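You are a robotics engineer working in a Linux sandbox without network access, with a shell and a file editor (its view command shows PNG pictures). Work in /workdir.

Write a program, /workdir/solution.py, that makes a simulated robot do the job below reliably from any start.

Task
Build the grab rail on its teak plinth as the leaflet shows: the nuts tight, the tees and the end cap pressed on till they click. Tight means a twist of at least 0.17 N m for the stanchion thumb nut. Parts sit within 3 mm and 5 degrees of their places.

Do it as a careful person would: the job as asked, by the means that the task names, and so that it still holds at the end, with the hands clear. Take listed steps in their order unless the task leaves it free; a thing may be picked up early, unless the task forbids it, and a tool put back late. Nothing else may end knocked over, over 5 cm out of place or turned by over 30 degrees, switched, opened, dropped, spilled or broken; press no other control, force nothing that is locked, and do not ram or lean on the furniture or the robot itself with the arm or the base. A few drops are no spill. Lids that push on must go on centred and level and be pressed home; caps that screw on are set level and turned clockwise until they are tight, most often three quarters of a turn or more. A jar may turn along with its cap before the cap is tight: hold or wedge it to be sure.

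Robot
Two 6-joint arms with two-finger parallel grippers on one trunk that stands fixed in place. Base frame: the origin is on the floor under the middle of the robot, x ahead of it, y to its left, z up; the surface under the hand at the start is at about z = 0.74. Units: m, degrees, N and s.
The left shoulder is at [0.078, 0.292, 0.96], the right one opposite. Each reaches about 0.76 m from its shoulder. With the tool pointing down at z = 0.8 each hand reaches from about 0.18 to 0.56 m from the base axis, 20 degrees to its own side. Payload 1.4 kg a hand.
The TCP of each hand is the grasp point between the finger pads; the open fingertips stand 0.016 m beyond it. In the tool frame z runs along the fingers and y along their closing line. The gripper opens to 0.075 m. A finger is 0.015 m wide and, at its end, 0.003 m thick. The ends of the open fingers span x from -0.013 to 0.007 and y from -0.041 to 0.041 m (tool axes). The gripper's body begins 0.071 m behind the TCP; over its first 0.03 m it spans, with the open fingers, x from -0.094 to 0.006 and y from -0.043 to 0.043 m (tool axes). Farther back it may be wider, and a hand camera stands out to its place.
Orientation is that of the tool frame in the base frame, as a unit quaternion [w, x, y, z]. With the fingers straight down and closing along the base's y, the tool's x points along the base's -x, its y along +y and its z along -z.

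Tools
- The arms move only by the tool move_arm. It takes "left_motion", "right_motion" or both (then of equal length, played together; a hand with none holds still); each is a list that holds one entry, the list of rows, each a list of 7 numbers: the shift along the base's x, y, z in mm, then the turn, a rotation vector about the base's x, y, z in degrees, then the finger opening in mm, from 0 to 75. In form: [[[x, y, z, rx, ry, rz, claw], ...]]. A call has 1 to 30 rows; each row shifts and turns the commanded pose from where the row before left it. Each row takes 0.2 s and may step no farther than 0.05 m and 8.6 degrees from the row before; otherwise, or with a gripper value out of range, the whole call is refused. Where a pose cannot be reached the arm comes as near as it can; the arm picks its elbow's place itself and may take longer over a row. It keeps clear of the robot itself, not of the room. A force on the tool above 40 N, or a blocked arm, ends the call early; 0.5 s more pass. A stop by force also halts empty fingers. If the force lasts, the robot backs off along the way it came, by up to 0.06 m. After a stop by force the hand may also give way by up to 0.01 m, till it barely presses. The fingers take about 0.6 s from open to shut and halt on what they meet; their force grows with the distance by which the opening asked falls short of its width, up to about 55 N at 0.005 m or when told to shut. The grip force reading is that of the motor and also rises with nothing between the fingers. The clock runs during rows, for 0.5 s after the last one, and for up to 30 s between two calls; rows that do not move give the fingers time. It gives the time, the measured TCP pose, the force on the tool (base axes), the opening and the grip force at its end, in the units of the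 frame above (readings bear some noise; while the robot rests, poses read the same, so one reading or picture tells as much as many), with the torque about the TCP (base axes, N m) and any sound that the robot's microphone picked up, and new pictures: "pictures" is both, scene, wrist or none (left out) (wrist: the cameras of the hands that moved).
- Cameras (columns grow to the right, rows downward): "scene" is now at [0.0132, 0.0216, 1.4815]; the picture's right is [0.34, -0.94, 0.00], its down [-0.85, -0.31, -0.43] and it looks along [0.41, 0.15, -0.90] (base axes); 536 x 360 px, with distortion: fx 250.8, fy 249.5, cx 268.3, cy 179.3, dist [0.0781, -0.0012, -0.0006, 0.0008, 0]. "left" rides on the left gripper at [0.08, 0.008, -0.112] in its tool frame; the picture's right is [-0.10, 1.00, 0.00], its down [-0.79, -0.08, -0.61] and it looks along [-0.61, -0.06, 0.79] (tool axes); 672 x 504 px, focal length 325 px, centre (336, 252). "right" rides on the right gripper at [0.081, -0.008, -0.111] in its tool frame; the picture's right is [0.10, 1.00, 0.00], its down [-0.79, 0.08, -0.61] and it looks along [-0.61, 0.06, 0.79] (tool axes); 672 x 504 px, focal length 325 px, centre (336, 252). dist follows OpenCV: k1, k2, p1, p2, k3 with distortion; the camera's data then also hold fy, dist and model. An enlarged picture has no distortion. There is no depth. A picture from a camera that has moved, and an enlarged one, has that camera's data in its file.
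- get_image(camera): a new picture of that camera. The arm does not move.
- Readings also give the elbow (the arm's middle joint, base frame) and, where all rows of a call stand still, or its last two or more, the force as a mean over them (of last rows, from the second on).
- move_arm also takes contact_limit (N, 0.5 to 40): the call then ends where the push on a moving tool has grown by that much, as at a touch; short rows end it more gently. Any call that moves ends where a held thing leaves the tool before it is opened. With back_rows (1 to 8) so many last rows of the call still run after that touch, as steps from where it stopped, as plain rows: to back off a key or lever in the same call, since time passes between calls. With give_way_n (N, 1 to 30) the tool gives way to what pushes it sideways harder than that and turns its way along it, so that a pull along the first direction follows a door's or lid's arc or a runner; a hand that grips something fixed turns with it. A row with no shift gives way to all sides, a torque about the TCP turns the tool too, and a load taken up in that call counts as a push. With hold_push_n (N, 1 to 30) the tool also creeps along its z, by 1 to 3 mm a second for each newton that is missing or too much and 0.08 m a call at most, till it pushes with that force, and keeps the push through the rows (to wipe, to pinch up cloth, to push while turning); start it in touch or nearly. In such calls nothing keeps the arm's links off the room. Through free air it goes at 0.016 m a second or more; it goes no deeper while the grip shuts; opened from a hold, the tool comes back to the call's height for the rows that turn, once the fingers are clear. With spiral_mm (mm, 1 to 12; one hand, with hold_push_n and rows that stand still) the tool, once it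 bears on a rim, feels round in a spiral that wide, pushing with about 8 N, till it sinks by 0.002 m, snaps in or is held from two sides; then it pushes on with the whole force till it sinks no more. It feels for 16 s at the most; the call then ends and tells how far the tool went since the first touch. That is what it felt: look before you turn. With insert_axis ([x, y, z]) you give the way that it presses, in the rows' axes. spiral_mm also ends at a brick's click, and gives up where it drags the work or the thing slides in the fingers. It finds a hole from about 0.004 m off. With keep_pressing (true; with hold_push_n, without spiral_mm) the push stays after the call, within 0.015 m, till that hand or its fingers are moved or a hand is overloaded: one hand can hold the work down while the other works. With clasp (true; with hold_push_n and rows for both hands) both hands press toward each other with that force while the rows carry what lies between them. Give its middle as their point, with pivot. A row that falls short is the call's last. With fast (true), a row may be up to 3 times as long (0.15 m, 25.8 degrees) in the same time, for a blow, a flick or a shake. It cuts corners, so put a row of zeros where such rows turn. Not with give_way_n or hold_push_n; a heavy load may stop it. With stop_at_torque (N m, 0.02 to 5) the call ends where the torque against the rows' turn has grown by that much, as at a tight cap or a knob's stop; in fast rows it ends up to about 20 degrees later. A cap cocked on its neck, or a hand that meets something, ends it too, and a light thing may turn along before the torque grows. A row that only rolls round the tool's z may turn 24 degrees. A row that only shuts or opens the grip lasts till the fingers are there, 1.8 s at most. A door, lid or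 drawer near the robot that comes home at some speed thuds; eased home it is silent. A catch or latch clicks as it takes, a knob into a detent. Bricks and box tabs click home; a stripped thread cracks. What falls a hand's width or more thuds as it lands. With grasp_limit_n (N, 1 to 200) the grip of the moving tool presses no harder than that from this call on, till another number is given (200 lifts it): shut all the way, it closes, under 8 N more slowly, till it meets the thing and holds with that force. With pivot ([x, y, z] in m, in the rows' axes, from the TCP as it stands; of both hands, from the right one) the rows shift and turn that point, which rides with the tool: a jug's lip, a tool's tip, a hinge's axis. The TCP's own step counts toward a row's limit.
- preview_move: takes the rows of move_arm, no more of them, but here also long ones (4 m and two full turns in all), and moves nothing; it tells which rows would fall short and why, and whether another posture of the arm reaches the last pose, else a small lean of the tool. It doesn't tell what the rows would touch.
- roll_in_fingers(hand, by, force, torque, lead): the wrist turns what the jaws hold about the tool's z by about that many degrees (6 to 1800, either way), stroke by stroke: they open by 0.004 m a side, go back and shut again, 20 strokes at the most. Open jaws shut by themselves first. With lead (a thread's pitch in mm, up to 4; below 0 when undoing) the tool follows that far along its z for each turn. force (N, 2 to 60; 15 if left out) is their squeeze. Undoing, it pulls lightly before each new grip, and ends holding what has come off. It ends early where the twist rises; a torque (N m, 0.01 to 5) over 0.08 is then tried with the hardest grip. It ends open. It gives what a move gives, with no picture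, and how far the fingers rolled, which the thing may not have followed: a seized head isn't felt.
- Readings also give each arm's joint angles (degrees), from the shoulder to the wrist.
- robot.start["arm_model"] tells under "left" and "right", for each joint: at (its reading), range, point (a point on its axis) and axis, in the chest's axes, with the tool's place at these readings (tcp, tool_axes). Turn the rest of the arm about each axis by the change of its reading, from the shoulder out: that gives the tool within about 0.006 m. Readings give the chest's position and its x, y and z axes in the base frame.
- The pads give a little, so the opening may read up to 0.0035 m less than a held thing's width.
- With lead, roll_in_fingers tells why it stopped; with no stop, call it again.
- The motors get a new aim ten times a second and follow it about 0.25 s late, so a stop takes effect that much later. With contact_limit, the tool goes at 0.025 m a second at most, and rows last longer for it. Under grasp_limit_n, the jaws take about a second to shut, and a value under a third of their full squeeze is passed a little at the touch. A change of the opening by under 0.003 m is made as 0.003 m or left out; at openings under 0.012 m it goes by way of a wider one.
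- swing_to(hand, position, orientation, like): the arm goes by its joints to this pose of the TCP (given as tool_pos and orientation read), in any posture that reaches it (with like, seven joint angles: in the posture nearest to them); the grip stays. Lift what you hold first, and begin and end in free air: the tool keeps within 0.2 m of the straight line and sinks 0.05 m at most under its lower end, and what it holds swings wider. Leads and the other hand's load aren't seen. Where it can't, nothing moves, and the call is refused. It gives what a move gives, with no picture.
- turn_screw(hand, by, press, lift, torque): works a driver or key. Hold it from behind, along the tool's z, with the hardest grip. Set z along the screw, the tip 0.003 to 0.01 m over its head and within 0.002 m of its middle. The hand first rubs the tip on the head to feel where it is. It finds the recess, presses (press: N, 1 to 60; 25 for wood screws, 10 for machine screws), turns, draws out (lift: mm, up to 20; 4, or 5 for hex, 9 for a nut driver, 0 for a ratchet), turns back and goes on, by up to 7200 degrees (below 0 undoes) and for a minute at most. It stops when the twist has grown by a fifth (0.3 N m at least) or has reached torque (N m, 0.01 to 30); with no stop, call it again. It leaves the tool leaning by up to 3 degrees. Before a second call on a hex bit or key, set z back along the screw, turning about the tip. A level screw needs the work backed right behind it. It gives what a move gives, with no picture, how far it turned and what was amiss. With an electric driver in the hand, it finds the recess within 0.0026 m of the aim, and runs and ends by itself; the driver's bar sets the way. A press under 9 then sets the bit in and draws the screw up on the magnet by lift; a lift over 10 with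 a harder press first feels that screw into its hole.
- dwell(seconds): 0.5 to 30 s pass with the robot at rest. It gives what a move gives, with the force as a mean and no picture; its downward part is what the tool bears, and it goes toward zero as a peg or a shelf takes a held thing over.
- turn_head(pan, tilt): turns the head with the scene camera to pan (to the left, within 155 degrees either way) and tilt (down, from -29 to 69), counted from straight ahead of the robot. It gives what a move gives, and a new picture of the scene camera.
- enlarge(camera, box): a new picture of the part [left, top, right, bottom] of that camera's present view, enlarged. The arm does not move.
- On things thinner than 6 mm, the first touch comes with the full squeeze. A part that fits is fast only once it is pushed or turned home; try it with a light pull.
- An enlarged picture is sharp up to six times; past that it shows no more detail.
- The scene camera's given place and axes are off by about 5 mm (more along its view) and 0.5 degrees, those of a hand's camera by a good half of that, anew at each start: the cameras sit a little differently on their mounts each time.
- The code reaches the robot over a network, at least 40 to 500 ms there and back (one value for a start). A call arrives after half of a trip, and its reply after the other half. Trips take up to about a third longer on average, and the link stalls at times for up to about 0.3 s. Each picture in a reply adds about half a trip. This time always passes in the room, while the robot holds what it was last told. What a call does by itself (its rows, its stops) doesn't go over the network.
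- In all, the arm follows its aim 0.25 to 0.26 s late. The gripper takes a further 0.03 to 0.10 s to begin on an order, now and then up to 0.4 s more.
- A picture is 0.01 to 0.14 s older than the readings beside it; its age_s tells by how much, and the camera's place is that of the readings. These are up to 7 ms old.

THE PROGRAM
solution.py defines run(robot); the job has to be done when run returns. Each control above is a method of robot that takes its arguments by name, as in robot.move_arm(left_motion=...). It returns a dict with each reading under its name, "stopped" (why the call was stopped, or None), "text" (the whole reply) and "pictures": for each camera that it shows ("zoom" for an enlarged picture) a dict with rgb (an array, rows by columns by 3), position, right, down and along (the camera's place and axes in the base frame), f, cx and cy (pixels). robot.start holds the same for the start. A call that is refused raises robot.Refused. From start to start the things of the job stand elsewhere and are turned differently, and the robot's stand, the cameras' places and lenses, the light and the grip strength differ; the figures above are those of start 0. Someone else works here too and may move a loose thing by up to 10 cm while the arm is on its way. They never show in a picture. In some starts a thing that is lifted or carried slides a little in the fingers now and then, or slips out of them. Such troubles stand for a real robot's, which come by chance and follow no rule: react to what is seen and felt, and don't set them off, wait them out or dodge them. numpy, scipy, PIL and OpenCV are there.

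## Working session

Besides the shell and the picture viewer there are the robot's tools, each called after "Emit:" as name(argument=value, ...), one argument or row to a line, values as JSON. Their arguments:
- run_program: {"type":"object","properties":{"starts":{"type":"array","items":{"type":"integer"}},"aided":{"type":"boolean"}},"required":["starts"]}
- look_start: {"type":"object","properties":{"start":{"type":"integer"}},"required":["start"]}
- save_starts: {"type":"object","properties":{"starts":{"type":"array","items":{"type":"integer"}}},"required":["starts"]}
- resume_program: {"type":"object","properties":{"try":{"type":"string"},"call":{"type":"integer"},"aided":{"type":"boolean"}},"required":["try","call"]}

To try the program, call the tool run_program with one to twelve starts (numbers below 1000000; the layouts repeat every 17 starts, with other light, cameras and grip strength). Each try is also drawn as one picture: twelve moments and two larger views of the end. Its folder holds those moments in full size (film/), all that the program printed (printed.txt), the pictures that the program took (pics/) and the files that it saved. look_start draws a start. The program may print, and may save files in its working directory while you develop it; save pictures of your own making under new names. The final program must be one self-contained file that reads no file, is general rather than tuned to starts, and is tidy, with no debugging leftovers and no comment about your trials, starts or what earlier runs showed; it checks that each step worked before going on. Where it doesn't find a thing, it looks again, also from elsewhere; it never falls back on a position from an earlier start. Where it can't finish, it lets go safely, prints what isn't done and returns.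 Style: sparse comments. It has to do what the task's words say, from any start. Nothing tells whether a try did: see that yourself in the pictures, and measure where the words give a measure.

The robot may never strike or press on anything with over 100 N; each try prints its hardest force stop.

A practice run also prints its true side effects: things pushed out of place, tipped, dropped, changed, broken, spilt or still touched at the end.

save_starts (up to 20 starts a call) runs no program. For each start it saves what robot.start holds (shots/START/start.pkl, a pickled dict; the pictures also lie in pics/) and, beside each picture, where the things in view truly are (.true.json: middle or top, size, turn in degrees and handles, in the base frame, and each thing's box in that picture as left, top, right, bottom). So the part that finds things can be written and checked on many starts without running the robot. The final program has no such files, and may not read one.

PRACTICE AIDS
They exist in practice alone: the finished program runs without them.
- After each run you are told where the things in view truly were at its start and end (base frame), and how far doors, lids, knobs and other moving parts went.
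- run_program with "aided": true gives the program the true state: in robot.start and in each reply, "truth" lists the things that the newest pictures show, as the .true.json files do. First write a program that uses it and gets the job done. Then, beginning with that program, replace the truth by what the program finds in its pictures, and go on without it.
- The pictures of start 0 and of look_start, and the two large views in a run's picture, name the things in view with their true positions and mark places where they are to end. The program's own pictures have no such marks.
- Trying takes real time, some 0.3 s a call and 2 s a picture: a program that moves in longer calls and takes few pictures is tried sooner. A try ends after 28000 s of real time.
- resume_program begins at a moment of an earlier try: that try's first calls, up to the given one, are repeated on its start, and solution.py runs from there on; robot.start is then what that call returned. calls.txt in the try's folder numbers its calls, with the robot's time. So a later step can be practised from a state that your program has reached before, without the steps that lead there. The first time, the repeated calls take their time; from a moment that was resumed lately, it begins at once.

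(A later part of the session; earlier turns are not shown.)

```bash
cd /workdir && cat src/d_arm.py src/e_world.py
```

```text
# ---------------------------------------------------------------- arms

JOINTS = [0, 1, 3, 4, 5, 6]
UPRIGHT = np.array([0, 0, 90, 90, 90, 0]) * DEG
STIFFNESS = np.array([80, 80, 80, 20, 15, 15])
DEAD_BAND = np.array([0.24, 0.6, 0.42, 0.37, 0.44, 0.34]) * DEG
# Calibration of an arm: joint offsets, joint play, sag under load, camera mount, arm base.
CALIBRATION = np.r_[[0] * 6, np.array([0.2, 0.1, 0.1, 0.1, 0.12, 0.14]) * DEG, np.array([0.03, 0.03, 0.4]) * DEG, [0] * 12]
CALIBRATION_SPREAD = np.r_[[2 * DEG] * 6, [0.08 * DEG] * 6, np.array([0.06, 0.06, 0.3]) * DEG,
                           2 * MM, 2 * MM, 3.5 * MM, [0.3 * DEG] * 3, [1.5 * MM] * 3, [0.2 * DEG] * 3]


def from_quaternion(w, x, y, z):
    return Rotation.from_quat([x, y, z, w]).as_matrix()


class Arm:
    """Kinematics of one arm. Joint angles are those that the motors read; poses are true ones."""

    def __init__(self, name, start):
        model, chest = start['arm_model'][name], np.array(start['chest position'])
        self.name = name
        self.limits = np.radians(model['range'])[JOINTS].T
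        self.set_zero(np.radians(model['at'])[JOINTS], np.array(model['axis'])[JOINTS], np.array(model['point'])[JOINTS] + chest,
                      pose(model['tcp'] + chest, Rotation.from_matrix(np.array(model['tool_axes']).T).as_matrix()))
        self.mount = inv(self.home) @ View(start['pictures'][name]).pose
        self.q = self.zero
        home, axes, points = self.chain(UPRIGHT)
        self.set_zero(UPRIGHT, axes, points, home)
        self.calibration = CALIBRATION.copy()
        self.hold()
        self.motion, self.sides, self.lag, self.run_ups = np.zeros(6), np.ones(6), np.zeros(6), 0
        self.claw, self.width = 75.0, start[name + '_width'] / MM
        self.force, self.torque = np.zeros(3), np.zeros(3)
        self.load, self.busy, self.weight, self.way_out = None, False, 0.0, EZ

    def hold(self):
        """Takes the present pose for the commanded one, which is about right after a stop."""
        self.aim, self.command, self.in_step = self.q.copy(), self.chain(self.q)[0], False

    def set_zero(self, zero, axes, points, home):
        self.zero, self.axes, self.points, self.home = zero, axes / np.linalg.norm(axes, axis=1)[:, None], points, home
        self.screws = np.zeros((6, 4, 4))
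        for screw, axis, point in zip(self.screws, self.axes, points):
            screw[:3, :3], screw[:3, 3] = np.cross(np.eye(3), axis), np.cross(point, axis)
        self.wrist = np.r_[points[5, :2], points[4, 2]]

    def chain(self, q):
        """Tool pose, joint axes and joint points of an ideal arm."""
        angle = (q - self.zero)[..., None, None]
        steps = np.eye(4) + np.sin(angle) * self.screws + (1 - np.cos(angle)) * (self.screws @ self.screws)
        for i in range(1, 6):
            steps[..., i, :, :] = steps[..., i - 1, :, :] @ steps[..., i, :, :]
        axes = (steps[..., :3, :3] @ self.axes[..., None])[..., 0]
        points = (steps[..., :3, :3] @ self.points[..., None])[..., 0] + steps[..., :3, 3]
        return steps[..., 5, :, :] @ self.home, axes, points

    def jacobian(self, q, point):
        _, axes, points = self.chain(q)
        return np.vstack([np.cross(axes, point - points).T, axes.T])

    def bend(self, q, motion, calibration):
        """True minus read joint angles."""
        T, axes, points = self.chain(q + calibration[:6])
        masses = [(1.3, (points[..., 1, :] + points[..., 2, :]) / 2), (1.0, (points[..., 2, :] + points[..., 3, :]) / 2),
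                  (0.45, points[..., 4, :]), (0.4, points[..., 5, :]), (0.6, points[..., 5, :] + 0.04 * T[..., :3, 2])]
        torque = np.zeros(q.shape)
        for last, (mass, centre) in enumerate(masses, 2):
            arm = centre[..., None, :] - points
            torque[..., :last] += 9.8 * mass * (axes[..., 1] * arm[..., 0] - axes[..., 0] * arm[..., 1])[..., :last]
        sag = np.r_[0, calibration[12:15], calibration[14], 0]
        return calibration[:6] + calibration[6:12] * np.clip(torque / 0.12 - motion, -1, 1) + sag * torque

    def true_chain(self, q, motion=0.0, calibration=None):
        calibration = self.calibration if calibration is None else calibration
        T, _, points = self.chain(q + self.bend(q, motion, calibration))
        base = shift(*self.points[0]) @ twist(calibration[21:]) @ shift(*-self.points[0])
        return base @ T, apply(base, points)

    def tool(self):
        return self.true_chain(self.q, self.motion)[0]

    def camera_mount(self, calibration=None):
        return self.mount @ twist((self.calibration if calibration is None else calibration)[15:21])

    def camera(self, calibration=None):
        return self.true_chain(self.q, self.motion, calibration)[0] @ self.camera_mount(calibration)

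    def solve(self, T, motion=0.0):
        """Joint angles for tool poses; NaN where the arm is too short."""
        T = shift(*self.points[0]) @ inv(twist(self.calibration[21:])) @ shift(*-self.points[0]) @ T @ inv(self.home)
        wrist = T[..., :3, :3] @ self.wrist + T[..., :3, 3] - self.points[0]
        azimuth = np.arctan2(wrist[..., 1], wrist[..., 0])
        rows = (T[..., 0, :3] + 1j * T[..., 1, :3]) * np.exp(-1j * azimuth)[..., None]
        R = np.stack([rows.real, rows.imag, T[..., 2, :3]], -2)
        pitch, lean = np.arctan2(R[..., 0, 2], R[..., 2, 2]), -np.arcsin(np.clip(R[..., 1, 2], -1, 1))
        roll = np.arctan2(R[..., 1, 0], R[..., 1, 1])
        # In the arm's plane, points are complex numbers: height + i * reach.
        shoulder, elbow, knuckle, end = ((p - self.points[0]) @ (1j, 0, 1) for p in (*self.points[1:4], self.wrist))
        span = wrist[..., 2] + 1j * np.hypot(wrist[..., 0], wrist[..., 1]) - (end - knuckle) * np.exp(1j * pitch) - shoulder
        upper, fore = elbow - shoulder, knuckle - elbow
        cosine = (abs(span) ** 2 - abs(upper) ** 2 - abs(fore) ** 2) / (2 * abs(upper) * abs(fore))
        fold = np.arccos(np.where(abs(cosine) < 1, cosine, np.nan)) - np.angle(fore / upper)
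        lift = np.angle(span * np.conj(upper + fore * np.exp(1j * fold)))
        q = UPRIGHT + np.stack([azimuth * self.axes[0, 2], lift, fold, wrap(pitch - lift - fold, 2 * math.pi),
                                lean * self.axes[4, 0], roll * self.axes[5, 2]], -1)
        return q - self.bend(q - self.calibration[:6], motion, self.calibration)

    def room(self, q):
        """Degrees left to the nearest joint limit or to a stretched elbow."""
        low = np.r_[self.limits[0, :2], 17 * DEG, self.limits[0, 3:]]
        return np.nan_to_num(np.minimum(q - low, self.limits[1] - q).min(-1) / DEG, nan=-99)

    def read(self, reply):
        q = np.radians(reply[self.name + '_joint angles'])[JOINTS]
        T = self.chain(q)[0]
        weight = np.repeat([1 / (0.1 * MM), 1 / (0.04 * DEG)], 3)
        J = self.jacobian(q, T[:3, 3]) * weight[:, None]
        error = gap(T, pose(reply[self.name + '_tool_pos'], from_quaternion(*reply[self.name + '_orientation']))) * weight
        self.follow(q + np.linalg.solve(J.T @ J + np.eye(6) / (0.03 * DEG) ** 2, J.T @ error))
        self.width = reply[self.name + '_width'] / MM
        self.force, self.torque = np.array(reply[self.name + '_ft_force']), np.array(reply[self.name + '_ft_torque'])

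    def follow(self, q):
        """Keeps track of the side of its play on which each joint lies."""
        self.motion = np.clip(self.motion + (q - self.q) / np.maximum(self.calibration[6:12], 0.05 * DEG), -1, 1)
        self.q = q

    def middle(self):
        """The angles that give the present pose with each joint in the middle of its play."""
        return self.q + self.bend(self.q, self.motion, self.calibration) - self.bend(self.q, 0.0, self.calibration)

    def lead(self, path):
        """Aims that make the joints follow a path, in spite of friction and play."""
        side, last, sides = np.zeros(6), self.middle(), []
        for q in path:
            side = np.where(np.abs(q - last) > 0.04 * DEG, np.sign(q - last), side)
            last = np.where(np.abs(q - last) > 0.04 * DEG, q, last)
            sides.append(side)
        sides = np.array(sides)
        return np.where(sides == 0, self.q + np.clip(self.aim - self.q, -DEAD_BAND, DEAD_BAND), self.aims(path, sides))

    def aims(self, q, sides):
        aims = q + self.bend(q, 0.0, self.calibration) - self.bend(q, sides, self.calibration) + sides * DEAD_BAND
        if self.load:
            T, axes, points = self.chain(q)
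            lever = (T @ self.load.grip @ np.r_[self.load.shape.middle, 1])[..., None, :3] - points
            aims += self.weight * np.cross(axes, lever)[..., 2] / STIFFNESS
        return aims

    def steps(self, waypoints, length, angle):
        """Joint waypoints cut into steps of at most this many mm and degrees."""
        path = []
        for a, b in zip(waypoints[:-1], waypoints[1:]):
            T = self.chain(np.linspace(a, b, 9))[0]
            moves = np.array([gap(A, B) for A, B in zip(T[:-1], T[1:])])
            count = max(8 * np.linalg.norm(moves[:, :3], axis=1).max() / (length * MM),
                        8 * np.linalg.norm(moves[:, 3:], axis=1).max() / (angle * DEG), np.abs(b - a).max() / (1.6 * angle * DEG))
            path += list(np.linspace(a, b, math.ceil(count + 1e-6) + 1)[1:])


class Body:
    """The calls to the robot, with both arms' readings and commanded poses kept up to date."""

    def __init__(self, robot):
        self.robot = robot
        self.arms = self.left, self.right = Arm('left', robot.start), Arm('right', robot.start)
        self.heard = ''
        self.heed(robot.start)

    def heed(self, reply):
        for arm in self.arms:
            arm.read(reply)
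        self.heard += ' '.join(line for line in reply['text'].splitlines() if line.startswith(('sound', 'heard')))
        return reply

    def rows(self, arm, aims):
        """Rows in whole tenths of a mm, as the robot takes them, and the commanded pose that they end at."""
        command, rows = arm.command, []
        for T, opening in zip(arm.chain(aims[:, :6])[0], aims[:, 6]):
            step = gap(command, T) / UNITS
            rows.append([*step[:3].round(1), *step[3:].round(2), opening])
            command = moved(command, rows[-1][:6] * UNITS)
        return np.array(rows), command

    def fit_rows(self, aims, stride):
        """Gives the arms' rows an opening, makes them equal in number, and splits those that are too long."""
        count = max(map(len, aims.values()))
        aims = {arm: np.vstack([rows] + [rows[-1]] * (count - len(rows))) for arm, rows in aims.items()}
        aims = {arm: rows if rows.shape[1] > 6 else np.c_[rows, [arm.claw] * count] for arm, rows in aims.items()}
        rows = np.array([self.rows(arm, rows)[0] for arm, rows in aims.items()]) / stride
        size = np.maximum(np.linalg.norm(rows[..., :3], axis=-1) / 48, np.linalg.norm(rows[..., 3:6], axis=-1) / 8.3).max(0)
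        at = np.concatenate([k + np.linspace(0, 1, int(n) + 2)[1:] for k, n in enumerate(size)])
        return {arm: np.array([np.interp(at, np.arange(count + 1), column) for column in np.vstack([[*arm.aim, rows[0, 6]], rows]).T]).T
                for arm, rows in aims.items()}, len(at)

    def play(self, aims, **options):
        """Sends each arm's rows of aims (six angles, perhaps an opening); raises Stopped if the robot ends the call early."""
        aims, count = self.fit_rows(aims, 3 if options.get('fast') else 1)
        for first in range(0, count, 30):
            part = {arm: rows[first:first + 30] for arm, rows in aims.items()}
            sent = {arm: self.rows(arm, rows) for arm, rows in part.items()}
            reply = self.robot.move_arm(**{arm.name + '_motion': [rows.tolist()] for arm, (rows, _) in sent.items()}, **options)
            for arm, rows in part.items():
                arm.claw = rows[-1, 6]
                if not reply['stopped']:
                    for aim in rows[:-1, :6] if np.abs(rows[:, :6] - arm.q).max() > 3 * DEG else []:
                        arm.follow(aim)
                    arm.aim, arm.command = rows[-1, :6], sent[arm][1]
            self.heed(reply)
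            if reply['stopped']:
                for arm in part:
                    arm.hold()
                raise Stopped(reply['stopped'])
        return reply

    def regain_step(self, arm):
        """Makes the commanded pose known again."""
        arm.hold()
        x, y, z, w = Rotation.from_matrix(arm.command[:3, :3]).as_quat()
        self.heed(self.robot.swing_to(hand=arm.name, position=arm.command[:3, 3].tolist(), orientation=[w, x, y, z]))
        arm.in_step = True

    def follow(self, arm, waypoints, length=42, angle=7, rest=0):
        path = arm.steps([arm.middle(), *waypoints], length, angle)
        aims = arm.lead(path)
        return self.play({arm: np.vstack([aims] + [aims[-1]] * rest)})

    def look(self, arm):
        view = View(self.robot.get_image(camera=arm.name)['pictures'][arm.name])
        T = view.pose @ inv(arm.mount)
        now = arm.chain(arm.q)[0]
        J = arm.jacobian(arm.q, now[:3, 3])
        arm.follow(arm.q + np.linalg.solve(J.T @ J + 1e-4 * np.eye(6), J.T @ gap(now, T)))
        view.pose = arm.camera()
        return view


# ---------------------------------------------------------------- the things and the room

class Kind:
    """A sort of thing: the ways it can lie, and where fingers may pinch it.

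    rests: (pose on a level top, period of its turn there). pinches: (point, axis, width, place between the fingers);
    the fingers close along that axis or, on a round thing, across it."""

    def __init__(self, name, shape, rests, pinches=(), round_=False, squeeze=200, bias=0.15, weight=0.0):
        self.name, self.shape, self.rests, self.pinches = name, shape, rests, pinches
        self.round, self.squeeze, self.bias, self.weight = round_, squeeze, bias, weight


def lying(height, axis, degrees):
    return shift(z=height * MM) @ turn(axis, degrees)


FLAT = np.eye(4)
KINDS = {kind.name: kind for kind in [
    Kind('plinth', PLINTH, [(FLAT, 180)]),
    Kind('rest', REST, [(FLAT, 180)]),
    Kind('leaflet', LEAFLET, [(FLAT, 180)]),
    Kind('pad', PAD, [(FLAT, 180)], [((x, 0, 4), EY, 42, (0, 13)) for x in (0, -14, 14, -28, 28)]),
    Kind('stanchion', STANCHION, [(FLAT, 180)], [((0, 0, 48), EZ, 22, (-2, 2))], True),
    Kind('nut', NUT, [(FLAT, 0)], [((0, 0, 9), EZ, 24.4, (0, z)) for z in (8.5, 11.5)], True, bias=1.5),
    Kind('tee', TEE, [(lying(15, EY, 90), 360), (lying(35, EY, 0), 180)], [((0, 0, 0), EY, 40, (-3, 3)), ((0, 0, -10), EZ, 50, (-3, 3))]),
    Kind('cap', CAP, [(FLAT, 0)], [((0, 0, 9), EZ, 29, (-1, 10))], True, 40),
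    Kind('grip', GRIP, [(lying(16, EY, 0), 180)], [((0, y, 0), EY, 32, (-2, 5)) for y in (-25, -12, -36, 0, 12, 25, 36)], True, 20),
    Kind('tube', TUBE, [(lying(12.5, EX, 0.7), 360)], [((0, y, 0), EY, 22, (-2, 7)) for y in (-112, -100, -124, -88, -136, -76, -64)], True, bias=0.5, weight=3.7),
]}


class Thing:
    """A thing on the table, in a hand (grip: its pose in the tool frame) or on the plinth (seat: its pose there)."""

    def __init__(self, name, T):
        self.name, self.kind, self.shape = name, KINDS[name], KINDS[name].shape
        self.pose, self.grip, self.seat, self.share = T, None, None, 0.0

    @property
    def middle(self):
        return apply(self.pose, self.shape.middle)


class Grasp:
    """A tool pose in a thing's frame; drawn back by over, the fingertips are clear of the thing."""

    def __init__(self, tool, width, cost, over=0.0):
        self.tool, self.width, self.cost, self.over = tool, width, cost, over
        self.opening = min(75, width + 15)


def pointing(closing, pitch=0.0):
    """Tool orientation with the fingers closing along a level line; pitch leans the hand toward its camera's side."""
    return turn(EZ, heading(closing) - 90) @ turn(EY, 180 - pitch)


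def grasps(kind, T):
    """The ways to pinch a thing that lies at T. The fingers close level, or rolled a little about a lying round thing."""
    floor, top = np.sort(apply(T, kind.shape.points)[:, 2])[[0, -1]]
    found = []
    for rank, (point, axis, width, (x, z)) in enumerate(kind.pinches):
        axis = T[:3, :3] @ axis
        if kind.round and abs(axis[2]) > 0.95:
            lines = [(rot(EZ * a * DEG) @ EY, 0) for a in range(0, 360, 10)]
        elif abs(axis[2]) > 0.3:
            lines = []
        elif kind.round:
            lines = [(side * np.cross(axis, EZ), roll) for side in SIDES for roll in range(-30, 31, 10)]
        else:
            lines = [(side * axis, 0) for side in SIDES]
        for (line, roll), pitch in itertools.product(lines, (*range(-40, 41, 5), 44, 47, 50, 54)):
            tool = shift(*apply(T, np.multiply(point, MM))) @ turn(axis, roll) @ pointing(line, pitch) @ shift(-x * MM, 0, -z * MM)
            tool[2, 3] += max(0, floor + 1.0 * MM - apply(tool, FINGERTIPS)[:, 2].min())
            over = (top + 7 * MM - apply(tool, FINGERTIPS)[:, 2].min()) / -tool[2, 2]
            found.append(Grasp(inv(T) @ tool, width, (pitch / 25) ** 2 + (roll / 15) ** 2 + kind.bias * rank, over))
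    return found


def hand_parts(arm, claw):
    """The shapes of a hand and their poses in its tool frame."""
    return ([(shape, shift(y=side * claw / 2 * MM)) for shape, side in zip(FINGERS, SIDES)]
            + [(PALM, FLAT), (LENS, arm.mount)])


def link_points(points):
    """The middles of balls that cover an arm, whose forearm begins with a bracket that stands out from the elbow."""
    shoulder, elbow, knuckle = (points[..., k:k + 1, :] for k in (1, 2, 3))
    side = np.cross(elbow - shoulder, knuckle - elbow)
    side /= np.linalg.norm(side, axis=-1, keepdims=True)
    out = np.cross(knuckle - elbow, side)
    bend = elbow + 0.057 * (knuckle - elbow) + 0.231 * out
    return np.concatenate([(shoulder + elbow) / 2, elbow, bend + 0.04 * out + np.array([[-25 * MM], [25 * MM]]) * side,
                           bend + (knuckle - bend) * np.linspace(0.2, 1, 5)[:, None], points[..., 4:6, :]], -2)


class World:
    def __init__(self, arms):
        self.arms, self.things, self.clutter = arms, [], []
        self.corner = np.array([0.22, 0.34])

    def all(self, name):
        return [thing for thing in self.things if thing.name == name]

    def one(self, name):
        if not self.all(name):
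            raise Missing(f'no {name} is to be seen')
        return self.all(name)[0]

    @property
    def plinth(self):
        return self.one('plinth')

    def mounted(self):
        return [thing for thing in self.things if thing.seat is not None]

    def settle(self):
        """Moves what is mounted with the plinth, and what is held with its hand."""
        for thing in self.mounted():
            thing.pose = self.plinth.pose @ thing.seat
        for arm in self.arms:
            if arm.load:
                arm.load.pose = arm.tool() @ arm.load.grip

    def obstacles(self, arm, skip=(), alone=False):
        """Shapes, poses and the room to leave round them."""
        self.settle()
        found = [(ROBOT_PLATE, FLAT, 6 * MM), (ROBOT_MAST, FLAT, 6 * MM), (STAIR, shift(*self.corner, TABLE), 12 * MM)]
        found += [(thing.shape, thing.pose, 10 * MM if thing.name == 'leaflet' else 0.0)
                  for thing in self.things if thing is not arm.load and thing not in skip]
        found += [(shape, FLAT, 3 * MM) for shape in self.clutter]
        for other in self.arms:
            if other is not arm and not alone:
                found += self.arm_shapes(other, other.q, other.claw)
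        return found

    def arm_shapes(self, arm, q, claw):
        tool, points = arm.true_chain(q)
        return ([(shape, tool @ T, 6 * MM) for shape, T in hand_parts(arm, claw)]
                + [(BALL, pose(point), 0.0) for point in link_points(points)])

    def clearance(self, arm, q, claw, obstacles, load=None, most=30 * MM):
        """For rows of joint angles, the least distance from the arm and its load (shape, grip) to anything; with no claw, fingers aside."""
        tool, points = arm.true_chain(np.atleast_2d(q))
        parts = (hand_parts(arm, 0)[2:] if claw is None else hand_parts(arm, claw)) + ([load] if load else [])
        skin = np.vstack([apply(T, shape.skin) for shape, T in parts])
        links = link_points(points)
        P = np.concatenate([skin @ tool[:, :3, :3].transpose(0, 2, 1) + tool[:, None, :3, 3], links], 1)
        radius = np.concatenate([np.full(len(shape.skin), 3 * MM if shape in (PALM, LENS) else 0) for shape, _ in parts]
                                + [np.full(links.shape[1], 48 * MM)])
        least = np.minimum(P[..., 2] - TABLE - radius, most)
        low, high = P.min(1), P.max(1)
        for shape, T, room in obstacles:
            corners = apply(T, box(*zip(shape.low / MM, shape.high / MM)))
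            a, b = corners.min(0) - room - most, corners.max(0) + room + most
            rows = np.flatnonzero(np.all((high > a - 48 * MM) & (low < b + 48 * MM), 1))
            row, column = np.nonzero(np.all((P[rows] + radius[:, None] > a) & (P[rows] - radius[:, None] < b), -1))
            if len(row):
                row = rows[row]
                near = apply(inv(T), P[row, column])
                distance = np.min([solid.distance(near) for solid in shape.solids], 0) - room - radius[column]
                least[row, column] = np.minimum(least[row, column], distance)
        # The robot keeps its hands off its own plate by the poses that it reads.
        read, skin = arm.chain(np.atleast_2d(q))[0], np.vstack([apply(arm.mount, LENS.points), PALM.skin[::3]])
        plate = ROBOT_PLATE.solids[0].distance(skin @ read[:, :3, :3].transpose(0, 2, 1) + read[:, None, :3, 3])
        return np.minimum(least.min(1), plate.min(1) - 4 * MM)

    def route(self, arm, goal, margin=14 * MM):
        """Joint waypoints to the goal that keep clear of everything, as low as that allows."""
        start, obstacles = arm.middle(), self.obstacles(arm)
        load = (arm.load.shape, arm.load.grip) if arm.load else None
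        claw = arm.width if arm.load else max(arm.claw, arm.width)
        ends = self.clearance(arm, [start, goal], claw, obstacles, load) - 1.5 * MM

        def raised(q, height):
            up = arm.solve(shift(z=height) @ arm.true_chain(q)[0])
            return np.clip(up if up[2] > 20 * DEG else q - np.eye(6)[1] * height / 0.6, arm.limits[0] + 4 * DEG, arm.limits[1] - 4 * DEG)

        def detours():
            yield []
            for height in np.array([25, 50, 75, 105, 140, 190]) * MM:
                level = max(arm.true_chain(q)[0][2, 3] for q in (start, goal))
                rise = [level + height - arm.true_chain(q)[0][2, 3] - 25 * MM for q in (start, goal)]
                yield [raised(q, h) for q, h in zip((start, goal), rise) if h > 5 * MM]
            random = np.random.default_rng(0)
            for trial in range(600):
                up = [raised(q, random.uniform(0, 0.1)) if trial % 3 else q + random.normal(size=6) * 6 * DEG for q in (start, goal)]
                via = (up[0] + up[1]) / 2 + (np.array([0, -12, -5, 0, 0, 0]) + random.normal(size=6) * (8 + trial / 15)) * DEG
                vias = [via] if trial % 2 else [np.r_[via[:5], q[5]] for q in up]
                yield [q for q in (up[0], *vias, up[1]) if arm.room(q) > 2]

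        for detour in detours():
            waypoints = [start, *detour, goal]
            if np.isnan(waypoints).any():
                continue
            path = np.vstack([start, arm.steps(waypoints, 14, 4)])
            run = np.r_[0, np.cumsum(np.linalg.norm(np.diff(arm.chain(path)[0][:, :3, 3], axis=0), axis=1))]
            need = np.minimum(margin, np.minimum(ends[0] + 0.2 * run, ends[1] + 0.2 * (run[-1] - run)))
            if all((self.clearance(arm, path[k::4], claw, obstacles, load) >= need[k::4]).all() for k in (2, 0, 1, 3) if len(path) > k):
                return waypoints[1:]
        if margin > 6 * MM:
            return self.route(arm, goal, 5 * MM)
        raise Failed(f'no clear way for the {arm.name} arm')
```

```bash
cd /workdir && cat src/f_sight.py
```

```text
# ---------------------------------------------------------------- seeing with the hands

def spread(shift_mm, height_mm, tilt_deg, turn_deg):
    return np.array([shift_mm * MM, shift_mm * MM, height_mm * MM, tilt_deg * DEG, tilt_deg * DEG, turn_deg * DEG])


def level_frame(T, shape):
    """A frame in a thing's middle with the base's axes."""
    return pose(apply(T, shape.middle))


def turned(T, shape, degrees):
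    middle = level_frame(T, shape)
    return middle @ turn(EZ, degrees) @ inv(middle) @ T


def resting(kind, T):
    """The way of lying that is nearest to a pose, and the period of its turn."""
    return max(kind.rests, key=lambda rest: rest[0][2, :3] @ T[2, :3])


def settled(kind, T):
    """The pose into which a thing falls that is set down a little tipped."""
    rest = resting(kind, T)[0]
    R = rot(np.cross(T[:3, :3] @ rest[2, :3], EZ)) @ T[:3, :3]
    corner = min(kind.shape.points, key=lambda point: T[2, :3] @ point)
    return pose(apply(T, corner) - R @ corner, R) if T[2, :3] @ rest[2, :3] < 0.9999 else T


def fullest(fits):
    """The fit with the most edge points found and the fewest missed; the first where they are about equal."""
    return max(fits, key=lambda fit: fit.count * (1.5 - 0.5 / max(fit.share, 0.1)) + (fit is fits[0]))


class Calibrator:
    """A Kalman filter over both arms' calibration and the plinth's place, fed with views of the plinth."""

    def __init__(self, arms):
        self.arms, self.views = arms, {arm: 0 for arm in arms}
        self.place = np.zeros(3)
        self.covariance = np.diag(np.r_[CALIBRATION_SPREAD, CALIBRATION_SPREAD, 0, 0, 0] ** 2)

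    def forget_place(self, T, shift_mm, turn_deg):
        self.place = np.r_[T[:2, 3], heading(T[:3, 0]) * DEG]
        self.covariance[-3:], self.covariance[:, -3:] = 0, 0
        self.loosen(shift_mm, turn_deg)

    def loosen(self, shift_mm, turn_deg):
        self.covariance[-3:, -3:] += np.diag(np.array([shift_mm * MM, shift_mm * MM, turn_deg * DEG]) ** 2)

    def update(self, arm, fit, fingers=False):
        """Takes in a view of the plinth, or of the hand's own fingers; gives their most likely pose in that camera."""
        size = len(CALIBRATION)
        own = np.r_[np.arange(size) + size * self.arms.index(arm), -3, -2, -1]
        prior = np.r_[self.arms[0].calibration, self.arms[1].calibration, self.place]

        def error(x):
            seen = inv(arm.camera_mount(x[:size])) if fingers else inv(arm.camera(x[:size])) @ pose((*x[-3:-1], TABLE), rot(EZ * x[-1]))
            E = inv(fit.seen) @ seen
            return np.r_[E[:3, 3], rotvec(E[:3, :3])]

        state = prior
        for _ in range(3 if self.views[arm] < 3 else 1):
            e = error(state[own])
            H = np.zeros((6, len(prior)))
            H[:, own] = np.array([(error(state[own] + d) - e) / 1e-5 for d in np.eye(len(own)) * 1e-5]).T
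            joints = H[:, own[:6]]
            noise = fit.covariance + joints @ joints.T * (0.08 * DEG) ** 2 + np.diag(spread(0.4, 0.4, 0.12, 0.08) ** 2)
            surprise = -e - H @ (prior - state)
            if self.views[arm] >= 3 and surprise @ np.linalg.solve(H @ self.covariance @ H.T + noise, surprise) > 30:
                self.loosen(50, 20)
                noise = 4 * noise
            total = H @ self.covariance @ H.T + noise
            gain = np.linalg.solve(total, H @ self.covariance).T
            state = prior + gain @ surprise
        self.covariance = self.covariance - gain @ H @ self.covariance
        self.arms[0].calibration, self.arms[1].calibration, self.place = state[:size], state[size:-3], state[-3:]
        self.views[arm] += not fingers
        return fit.seen @ twist(-fit.covariance @ np.linalg.solve(total, surprise))

    def plinth(self):
        return pose((*self.place[:2], TABLE), rot(EZ * self.place[2]))


class Sight:
    """Measures things in the hand cameras' pictures."""

    def __init__(self, body, world):
        self.body, self.world, self.calibrator = body, world, Calibrator(body.arms)
        self.sights = [EX, EZ]

    def blockers(self, skip):
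        self.world.settle()
        found = [(thing.shape, thing.pose, (-0.5 if thing.name in ('plinth', 'rest') or thing.seat is not None else 1.5) * MM)
                 for thing in self.world.things if thing not in skip]
        for arm in self.body.arms:
            found += [(shape, arm.tool() @ T, 2 * MM) for shape, T in hand_parts(arm, arm.width)[:3]]
        return found + [(ROBOT_PLATE, FLAT, 5 * MM)]

    def fingers(self, arm, view):
        """Learns how the camera sits on the hand."""
        parts = [(shape, shift(y=side * arm.width / 2 * MM)) for shape, side in zip(FINGER_LOOKS, SIDES)]
        fit = fullest([Fit(view, arm.tool(), parts, spread(7, 7, 1.2, 1.2), reaches) for reaches in ((2.5, 1.5, 1), (8, 5, 2.5, 1.5, 1))])
        if fit.share > 0.5:
            self.calibrator.update(arm, fit, fingers=True)
            view.pose = arm.camera()
        note('   fingers', fit.share, arm.calibration[15:21] / UNITS)

    def plinth(self, arm, view, reach=25 * MM, learn=True):
        """Measures the plinth with all that is mounted on it, searching within reach if it is not where it was.

        Unless it is to learn from it, it only places the view by the plinth."""
        plinth, mounted = self.world.plinth, self.world.mounted()
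        blockers, frame = self.blockers([plinth, *mounted]), self.calibrator.plinth()
        parts = [(PLINTH, FLAT)] + [(thing.shape, thing.seat) for thing in mounted]
        rough = self.calibrator.views.get(arm, 0) < 3
        spreads = spread(15, 10, 3, 4) if rough else spread(6, 2.5, 0.6, 2)
        fit = None if rough else Fit(view, frame, parts, spreads, (5, 3, 1.5, 1), blockers)
        if rough or fit.share < 0.62:
            frame = slide(view, PLINTH, [frame @ turn(EZ, a) for a in np.arange(-5, 6, 2.5)], reach, blockers)[0][1]
            other = Fit(view, frame, parts, spreads, (25, 16, 10, 6, 4, 2.5, 1.5, 1) if rough else (8, 4, 2.5, 1.5, 1), blockers)
            fit = other if rough or other.share > fit.share else fit
        if fit.share < (0.42 if fit.count > 120 else 0.5) or fit.count < 30:
            return False
        if not learn:
            view.pose = plinth.pose @ inv(fit.seen)
            return True
        seen = self.calibrator.update(arm, fit)
        view.pose = arm.camera()
        plinth.pose = view.pose @ seen
        self.world.settle()
        return True

    def loose(self, view, thing, reach, turn_deg):
        """Measures a thing that lies about where it is thought to."""
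        blockers, period = self.blockers([thing]), resting(thing.kind, thing.pose)[1]
        step = min(10, 2.5 * MM / thing.shape.radius / DEG)
        count = int(min(turn_deg, period / 2) / step)
        poses, fits = [turned(thing.pose, thing.shape, step * k) for k in range(-count, count + 1)], []
        for shape in dict(nut=(NUT, NUT.plain), tube=TUBE_LOOKS).get(thing.name, [thing.shape]):
            for _, T in slide(view, shape, poses, reach, blockers)[:2] + [(0, thing.pose)]:
                frame = level_frame(T, shape)
                fit = Fit(view, frame, [(shape, inv(frame) @ T)], spread(4, 1.5, 0.4, 6 if period else 1e-3), (3, 2, 1.2, 0.8), blockers)
                fits.append((fit.share, fit.count, fit.pose @ inv(frame) @ T))
        share, count, T = max(fits, key=lambda item: item[0])
        if share < 0.4 or count < 12:
            return False
        # The tube's ends hardly show from so near.
        thing.pose = T @ shift(y=(inv(T) @ thing.pose)[1, 3] * (thing.name == 'tube'))
        return True

    def seated(self, view, thing, offsets=((0, 0, 0),)):
        """Measures a mounted thing, trying these offsets (mm) from its seat; gives its pose on the plinth, or None."""
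        shape, blockers, plinth = thing.shape, self.blockers([thing]), self.world.plinth.pose
        fits = []
        for offset in offsets:
            T = plinth @ shift(*np.multiply(offset, MM)) @ thing.seat
            frame = level_frame(T, shape)
            fit = Fit(view, frame, [(shape, inv(frame) @ T)], spread(0.8, 2, 1, 1e-3 if thing.name == 'nut' else 3), (2.5, 1.5, 0.8), blockers)
            fits.append((fit.share, fit.count, inv(plinth) @ fit.pose @ inv(frame) @ T))
        share, count, T = max(fits, key=lambda item: item[0])
        return T if share > 0.5 and count > 8 else None

    def held(self, arm, view):
        """Measures how a thing sits in the fingers, where it may have slid or turned. The tube only shows that from the side."""
        thing, tool = arm.load, arm.tool()
        if thing.name == 'tube':
            return True
        frame, blockers = tool @ shift(z=6 * MM), self.blockers([thing])
        part = [(thing.shape, inv(frame) @ tool @ thing.grip)]
        small = thing.shape.radius < 30 * MM
        spreads = np.array([3 * MM, 1.5 * MM, 1.5 * MM, 0.7 * DEG, (1 if small else 2.5) * DEG, (0.5 if small else 2) * DEG])
        fit = Fit(view, frame, part, spreads, (3, 1.5, 0.8), blockers)
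        if (kept := fit.share) < thing.share - 0.06:
            slips = [shift(x * MM, 0, z * MM) @ turn(EY, tip) for x, z, tip in itertools.product((-5, 0, 5), (0, 5, 10), (0, -9, 9))]
            for slip in slips[::3] if small else slips:
                other = Fit(view, frame @ slip, part, spreads * (1, 1, 2, 1, 2, 2), (6, 4, 2.5, 1.5, 0.8), blockers)
                fit = other if other.share > max(fit.share + 0.03, kept + 0.1) and other.count > 0.7 * fit.count else fit
                if fit.share > thing.share:
                    break
        if fit.share < 0.5 or fit.count < 8:
            return False
        thing.grip, thing.share = inv(tool) @ fit.pose @ part[0][1], fit.share
        self.world.settle()
        return True

    def rod(self, view, tube, y, across, reach):
        """Searches for the tube across its axis in one direction, turning it about its point y, and then along it (mm)."""
        axis, blockers = tube.pose[:3, 1], self.blockers([tube])
        normal = np.cross(across, axis) / norm(np.cross(across, axis))
        frame = pose(apply(tube.pose, (0, y * MM, 0)), np.c_[np.cross(axis, normal), axis, normal])
        seat, spreads = inv(frame) @ tube.pose, np.array([3 * MM, 2 * MM if reach else 1e-6, 1e-6, 1e-6, 1e-6, 1.5 * DEG])

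        def best(starts, shapes):
            return fullest([Fit(view, frame @ start, [(shape, seat)], spreads, (3, 2, 1.2, 0.8), blockers) for shape in shapes for start in starts])

        for shifts, tips in (((0, -4, 4), (0, -2, 2)), (range(-8, 9, 4), range(-12, 13, 2) if reach else range(-4, 5, 2))):
            fit = best([shift(x * MM, 0.1) @ turn(EZ, tip) @ shift(y=-0.1) for x in shifts for tip in tips], [TUBE] if reach else TUBE_LOOKS)
            if fit.share > 0.62:
                break
        frame = fit.pose
        fit = best([shift(y=along * MM) for along in sorted(range(-reach, reach + 1, 4), key=abs)], [fit.parts[0][0]])
        return fit.pose @ seat if fit.share > 0.45 and fit.count > 12 else None

    def watched(self, arm, view):
        """Measures the tube in one hand in a picture of the other, in the direction that the view before could not tell."""
        tube = arm.load
        sight = (apply(tube.pose, (0, -220 * MM, 0)) - view.pose[:3, 3]) * (1, 0, 1)
        sight /= norm(sight)
        self.sights = [self.sights[int(abs(sight @ self.sights[1]) < 0.92)], sight]
        T = self.rod(view, tube, -220, self.sights[0] if abs(sight @ self.sights[0]) < 0.92 else np.cross(sight, EY), 20 * int(sight[0] > 0.6))
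        if T is not None:
            tube.grip = inv(arm.tool()) @ T
            self.world.settle()
        return T is not None

    def in_tees(self, view, tube):
        """Measures how far in the tube lies, and how it is turned in the left tee."""
        blockers, frame = self.blockers([tube]), self.world.plinth.pose @ shift(0, 100 * MM, RAIL_HEIGHT * MM)
        seat, spreads = inv(frame) @ tube.pose, np.array([MM, 2 * MM, 1e-6, 1e-6, 1e-6, 0.7 * DEG])
        fit = fullest([Fit(view, frame @ turn(EZ, yaw) @ shift(y=y * MM), [(shape, seat)], spreads, (3, 2, 1.2, 0.8), blockers)
                       for shape in TUBE_LOOKS for y in (0, -4, 4) for yaw in (0, -1.5, 1.5, -3, 3)])
        if fit.share < 0.42 or fit.count < 12:
            return False
        tube.pose = fit.pose @ seat
        tube.seat = inv(self.world.plinth.pose) @ tube.pose
        return True

    def grip_offset(self, view):
        """How far (mm) the leather's middle lies from that between the tees; None if its two ends do not show."""
        rail, along = inv(view.pose) @ self.world.plinth.pose @ shift(z=RAIL_HEIGHT * MM), np.arange(-92, 92.1, 0.25)
        toward = inv(rail)[:3, 3] * (1, 0, 1)
        lines = np.array([rot(EY * a * DEG) @ toward * 16 / norm(toward) + np.outer(along, EY) for a in range(-20, 21, 5)])
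        red, green, _ = view.sample(view.project(apply(rail, lines * MM))).mean(0).T + 8
        warmth = np.log(red / green)
        leather, steel = np.median(warmth[np.abs(along) < 70]), np.median(warmth[np.abs(along) > 83])
        bare = along[(warmth < (leather + steel) / 2) & (np.abs(along) > 66)]
        ends = np.array([bare[bare < 0].max(initial=-99), bare[bare > 0].min(initial=99)])
        note('grip ends', ends, '%.2f %.2f' % (leather, steel))
        return ends.mean() if leather > steel + 0.1 and abs(ends[1] - ends[0] - 152) < 4 else None
```

```bash
cd /workdir && cat src/f_survey.py
```

```text
# ---------------------------------------------------------------- seeing with the head

AREA = np.array([[0.14, -0.53], [0.92, 0.55]])
TILES = [box(x, y, (TABLE / MM,)) for x in ((130, 450), (440, 930)) for y in ((-540, -170), (-190, 200), (180, 560))]
# For each sort: how many there are, its colour, the width of its stoutest part (mm) and the least area that shows (mm2).
LOOKS = {'pad': (2, 'dark', 33, 1500), 'stanchion': (2, 'grey', 23, 1800), 'tube': (1, 'grey', 13, 2600), 'grip': (1, 'warm', 23, 2000),
         'nut': (4, 'gold', 11, 150), 'tee': (2, 'grey', 13, 600), 'cap': (1, 'dark', 17, 400)}


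def disc(size):
    return cv2.getStructuringElement(cv2.MORPH_ELLIPSE, (size, size))


def blobs(mask, close, open_, least):
    """The patches of a mask as lists of pixels, largest first."""
    mask = cv2.morphologyEx(mask.astype(np.uint8), cv2.MORPH_CLOSE, disc(close))
    _, labels, stats, _ = cv2.connectedComponentsWithStats(cv2.morphologyEx(mask, cv2.MORPH_OPEN, disc(open_)))
    return [np.nonzero(labels == k) for k in 1 + np.argsort(-stats[1:, 4]) if stats[k, 4] >= least]


def scene_views(robot, pan, regions):
    """The scene camera's whole picture, and enlarged ones that show these sets of points."""
    whole, views = View(robot.turn_head(pan=pan, tilt=58)['pictures']['scene']), []
    for points in regions:
        uv = np.clip(whole.project(apply(inv(whole.pose), points)), 0, whole.size)
        views.append(View(robot.enlarge(camera='scene', box=[*map(int, uv.min(0)), *map(math.ceil, uv.max(0))])['pictures']['zoom']))
    return whole, views


class Survey:
    """Finds the table, the things on it and what else is in the way, in pictures of the scene camera."""

    def __init__(self, whole, views, world):
        for view in views:
            uv = np.stack(np.meshgrid(np.arange(0, view.size[0], 8), np.arange(0, view.size[1], 8)), -1)
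            view.rgb *= np.median((whole.sample((uv - view.centre) / view.f * whole.f + whole.centre) + 3) / (view.sample(uv) + 3), (0, 1))
        self.true_up(views)
        self.top = top = overhead(views, *AREA, TABLE + 10 * MM)
        self.eye, self.things = top.pose[:3, 3], []
        self.hidden = [(ROBOT_PLATE, FLAT, 3 * MM)] + [(shape, T, 5 * MM) for arm in world.arms for shape, T, _ in world.arm_shapes(arm, arm.q, arm.claw)]
        self.hidden += [(arm.load.shape, arm.load.pose, 5 * MM) for arm in world.arms if arm.load]
        self.open = top.valid.copy()
        for shape, T, _ in self.hidden:
            self.open &= ~self.cover(shape, T, 4 if shape is ROBOT_PLATE else 8)
        self.sort_colours()
        self.corner = self.find_corner()
        x, y = np.moveaxis(top.places[..., :2] - self.corner, -1, 0)
        self.open &= (x > -12 * MM) & (y < 12 * MM) & (x < 0.69)
        self.find_plinth(world.mounted())
        self.find_leaflet()
        self.find_parts('tube')
        self.find_parts('grip')
        self.find_rest()
        for name in ('pad', 'stanchion', 'nut', 'tee', 'cap'):
            self.find_parts(name)
        self.open &= (x > 12 * MM) & (y < -12 * MM)
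        self.clutter = [self.prism(patch) for patch in blobs(self.open & ~self.colour['table'], 9, 13, 500) if self.has_edges(patch)]

    @staticmethod
    def true_up(views):
        """Turns the camera so that the dark plate of the robot itself shows where it is."""
        front, half, height = ROBOT_PLATE.high
        top = overhead(views, (front - 0.025, -half - 0.025), (front + 0.02, half + 0.025), height)
        grey = np.log(cv2.GaussianBlur(top.rgb, (0, 0), 1).mean(-1) + 20)
        ahead = np.median([np.diff(np.median(band, 0))[5:].argmax() + 5.5 - 25 for band in np.array_split(grey[130:-130], 9)])
        sides = [np.diff(np.median(strip[:45, 3:12], 1)).argmin() + 0.5 - 25 for strip in (grey, grey[::-1])]
        eye, edge = top.pose[:3, 3], np.array([front, 0, height])
        seen = edge + np.array([ahead, (sides[1] - sides[0]) / 2 if abs(sum(sides)) < 12 else 0, 0]) * MM - eye
        for view in views:
            view.pose[:3, :3] = rot(np.cross(seen, edge - eye) / norm(seen) ** 2) @ view.pose[:3, :3]

    def cover(self, shape, T, grow=3):
        """The pixels that a shape covers, grown by so many."""
        mask = np.zeros(self.top.valid.shape, np.uint8)
        for solid in shape.solids:
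            uv = self.top.project(apply(inv(self.top.pose) @ T, solid.points))
            hull = cv2.convexHull(np.clip(uv, -5000, 5000).round().astype(np.int32))
            cv2.fillConvexPoly(mask, hull, 1)
            cv2.polylines(mask, [hull], True, 1, 2 * grow + 1)
        return mask > 0

    def sort_colours(self):
        """Colours are judged against that of the green table top."""
        red, green, blue = np.moveaxis(np.log(cv2.GaussianBlur(self.top.rgb, (0, 0), 1.2) + 8), -1, 0)
        tint = np.stack([red - green, blue - green, green])
        pallor = (tint[0] + np.maximum(tint[1], np.median(tint[1]) - 0.15))
        low, high = np.percentile(pallor[self.open], (6, 22))
        u, v, w = tint - np.median(tint[:, self.open & (pallor > low) & (pallor < high)], 1)[:, None, None]
        grey = (u + v > 0.11) & (u > 0.03) & (u < 0.27) & (v > -0.02) & (v < 0.24)
        gold = (v < -0.2 - 0.6 * u) & (u > 0.05)
        gold |= (cv2.dilate(cv2.erode(np.uint8(gold), disc(3)), disc(41)) > 0) & (u > 0.05) & (u < 0.25) & (v < 0.12) & (w > 0.1)
        self.colour = dict(table=np.hypot(u, v) < 0.075, grey=grey, dark=grey & (w < -0.5), white=grey & (w > -0.1), gold=gold,
                           warm=(u > 0.35) & ~gold, wood=(u > 0.23) & ~gold)

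    def find_corner(self):
        """The table's near left corner; where the robot hides the near edge, the far one tells."""
        table = cv2.erode(np.uint8(self.colour['table'] & self.open), disc(5))
        if table.sum() < 50000:
            raise Missing('the table is not to be seen')
        near, far = self.on_level((0, np.flatnonzero(table.sum(0) > 120)[[0, -1]]), TABLE)[:, 0] + (3 * MM, 2 * MM)
        left = self.on_level((np.flatnonzero(table.sum(1) > 120)[:1], 0), TABLE)[0, 1] + 2 * MM
        return np.array([near if near > 0.205 or far > 0.9 else far - 0.715, left])

    def on_level(self, pixels, height):
        rays = self.top.places[pixels] - self.eye
        return self.eye + rays * (height - self.eye[2]) / rays[:, 2:]

    def match(self, name, poses, reach, parts=()):
        """The best of these poses of a thing, slid and fitted to the picture, with the share of its outline that shows."""
        shape = NUT.plain if name == 'nut' else KINDS[name].shape
        blockers = self.hidden + [(thing.shape, thing.pose, -0.5 * MM) for thing in self.things]
        fits = []
        for _, T in slide(self.top, shape, poses, reach, blockers)[:3]:
            frame = level_frame(T, shape)
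            fit = Fit(self.top, frame, [(other, inv(frame) @ T @ seat) for other, seat in [(shape, FLAT), *parts]],
                      spread(4, 0.01, 0.01, 6), (5, 3, 2, 1.5), blockers)
            fits.append((fit.share, fit.pose @ inv(frame) @ T))
        return max(fits, key=lambda item: item[0])

    def shoulder(self, T):
        """How much the tube's look changes along it where the shoulder of its head would be."""
        uv = self.top.project(apply(inv(self.top.pose) @ T, box(np.arange(-14, 15), (-5, -3.5, 3.5, 5), (0,))))
        return np.abs(np.einsum('ijk,j', np.log(self.top.sample(uv.reshape(-1, 4, 2)) + 8), (-1, -1, 1, 1))).mean()

    def keep(self, name, T):
        if name == 'tube' and T[2, 3] < TABLE + 0.06:
            note('   part', 'head', [self.shoulder(X) for X in (T, turned(T, TUBE, 180))])
            T = max(T, turned(T, TUBE, 180), key=lambda T: self.shoulder(T) * (1 + 0.15 * T[1, 1]))
        self.things.append(Thing(name, T))
        self.open &= ~self.cover(KINDS[name].shape, T, 7 if name == 'leaflet' else 3)

    def find_plinth(self, mounted):
        patches = blobs(self.colour['warm'] & self.open, 7, 45, 4000)
        for patch in sorted(patches, key=lambda patch: patch[1].mean())[:2]:
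            middle = self.on_level(patch, TABLE + PLINTH_TOP * MM).mean(0)
            share, T = self.match('plinth', [pose((*middle[:2], TABLE)) @ turn(EZ, a) for a in range(-40, 41, 2)], 55 * MM,
                                  [(thing.shape, thing.seat) for thing in mounted])
            if share > 0.3:
                self.keep('plinth', T)
                for thing in mounted:
                    self.keep(thing.name, T @ thing.seat)
                    self.things[-1].seat = thing.seat
                # Things may also lie on the plinth.
                free = self.cover(Shape([Solid(box((-68, 68), (-136, 136), (22, 23)))]), T, 0) & (~self.colour['wood'] | self.colour['gold'])
                for shape, seat in [(Shape(PLINTH.solids[1:]), FLAT), (ROBOT_PLATE, inv(T))] + [(thing.shape, thing.seat) for thing in mounted]:
                    free &= ~self.cover(shape, T @ seat, 4)
                self.open |= free
                return
        raise Missing('the plinth is not to be seen')

    def find_leaflet(self):
        for patch in blobs(self.colour['white'] & self.open, 25, 31, 20000)[:1]:
            P = self.on_level(patch, TABLE)
            corner = P[np.argmin(P[:, 0] - 0.6 * P[:, 1])]
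            share, T = self.match('leaflet', [pose(corner) @ turn(EZ, a) @ shift(0.096, -0.21) for a in np.arange(-21, 22, 1.5)], 30 * MM)
            if share > 0.4:
                self.keep('leaflet', T)

    def find_rest(self):
        wood = self.colour['wood'] & self.open
        for thing in self.things:
            if thing.name in ('tube', 'grip') and thing.pose[2, 3] > TABLE + 20 * MM and thing.seat is None:
                wood |= self.cover(thing.shape, thing.pose)
        for patch in blobs(wood, 21, 45, 5000)[:1]:
            share, T = self.match('rest', [pose(self.on_level(patch, TABLE).mean(0)) @ turn(EZ, a) for a in range(-40, 41, 2)], 35 * MM)
            if share > 0.35:
                self.keep('rest', T)

    def support(self, name, patch):
        """The height of what a thing lies on: the plinth, the wooden rest or the table."""
        x, y, _ = np.abs(apply(inv(self.things[0].pose), self.on_level(patch, TABLE + 30 * MM).mean(0)))
        if x < 72 * MM and y < 140 * MM:
            return TABLE + PLINTH_TOP * MM
        beside = np.zeros(self.open.shape, np.uint8)
        beside[patch] = 1
        beside = (cv2.dilate(beside, disc(25)) > beside) & self.open
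        if name in ('tube', 'grip') and self.colour['wood'][beside].mean() > 0.2:
            return TABLE + (11.5 if name == 'tube' else 13) * MM
        return TABLE

    def find_parts(self, name):
        kind, (count, colour, width, least) = KINDS[name], LOOKS[name]
        for _ in range(2):
            found = []
            if sum(thing.name == name for thing in self.things) < count:
                for patch in blobs(self.colour[colour] & self.open, 9 if colour == 'grey' else 5, width, least)[:10]:
                    found += self.try_patch(kind, patch)
            if found: note('   part', name, sorted(round(f[0], 2) for f in found)[::-1])
            found = [T for score, T in sorted(found, key=lambda item: -item[0]) if score > 0.25]
            for T in found:
                same = [thing for thing in self.things if thing.name == name]
                if len(same) < count and all(norm(thing.middle - apply(T, kind.shape.middle)) > 22 * MM for thing in same):
                    self.keep(name, T)
            if not found:
                break

    def try_patch(self, kind, patch):
        """Scores and poses of a thing that may account for a patch, one for each way it can lie."""
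        shape, P = kind.shape, self.on_level(patch, TABLE + 15 * MM)
        extent = np.linalg.norm(P - P.mean(0), axis=1).max()
        if not 0.4 * shape.radius < extent < 2.5 * shape.radius + 40 * MM or P[:, 1].mean() < self.corner[1] - 0.9:
            return []
        floor, step, found = self.support(kind.name, patch), min(12, 4 * MM / shape.radius / DEG), []
        mask, lengthwise = self.colour[LOOKS[kind.name][1]] & self.open, np.linalg.svd(P - P.mean(0), full_matrices=False)[2][0]
        for rest, period in kind.rests:
            middle = apply(rest, shape.middle)
            place = self.on_level(patch, floor + middle[2]).mean(0) - middle[2] * EZ
            poses = [pose(place) @ turn(EZ, a) @ shift(*-middle[:2]) @ rest for a in np.arange(0, period + 1e-6, step)]
            poses = [T for T in poses if kind.name != 'tube' or abs(T[:3, 1] @ lengthwise) > 0.98]
            share, T = self.match(kind.name, poses, min(60 * MM, 8 * MM + max(0.35 * shape.radius, extent - 0.6 * shape.radius)))
            inside = self.cover(shape, T, 0) & ~self.cover(ROBOT_PLATE, FLAT)
            filled = (mask[inside].sum() + (~self.colour['table'] & self.open)[inside].sum()) / (2 * inside.sum() + 1)
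            found.append((share * filled * (1 - mask[self.cover(shape, T, 7) & ~self.cover(shape, T, 2)].mean()) ** 2, T))
        return found

    def has_edges(self, patch):
        """Glare on the table has none."""
        mask = np.zeros(self.open.shape, np.uint8)
        mask[patch] = 1
        border = (mask > cv2.erode(mask, disc(3))) & (cv2.erode(np.uint8(self.open), disc(13)) > 0)
        slope = np.hypot(*np.gradient(np.log(cv2.GaussianBlur(self.top.rgb, (0, 0), 1.2) + 8), axis=(0, 1))).max(-1)
        return not border.any() or np.median(cv2.dilate(np.float32(slope * self.open), disc(11))[border]) > 0.035

    def prism(self, patch):
        """An unknown thing as an obstacle; one that is large and white is taken for a tall card."""
        P = self.on_level(patch, TABLE + 15 * MM)[:, :2]
        hull = cv2.convexHull(P.astype(np.float32))[:, 0]
        tall = self.colour['white'][patch].sum() > 5000 and P[:, 0].max() > self.corner[0] + 0.45
        return Shape([Solid([(*point, TABLE + z) for point in cv2.approxPolyDP(hull, 2 * MM, True)[:, 0] for z in (0, 0.27 if tall else 0.04)])])
```

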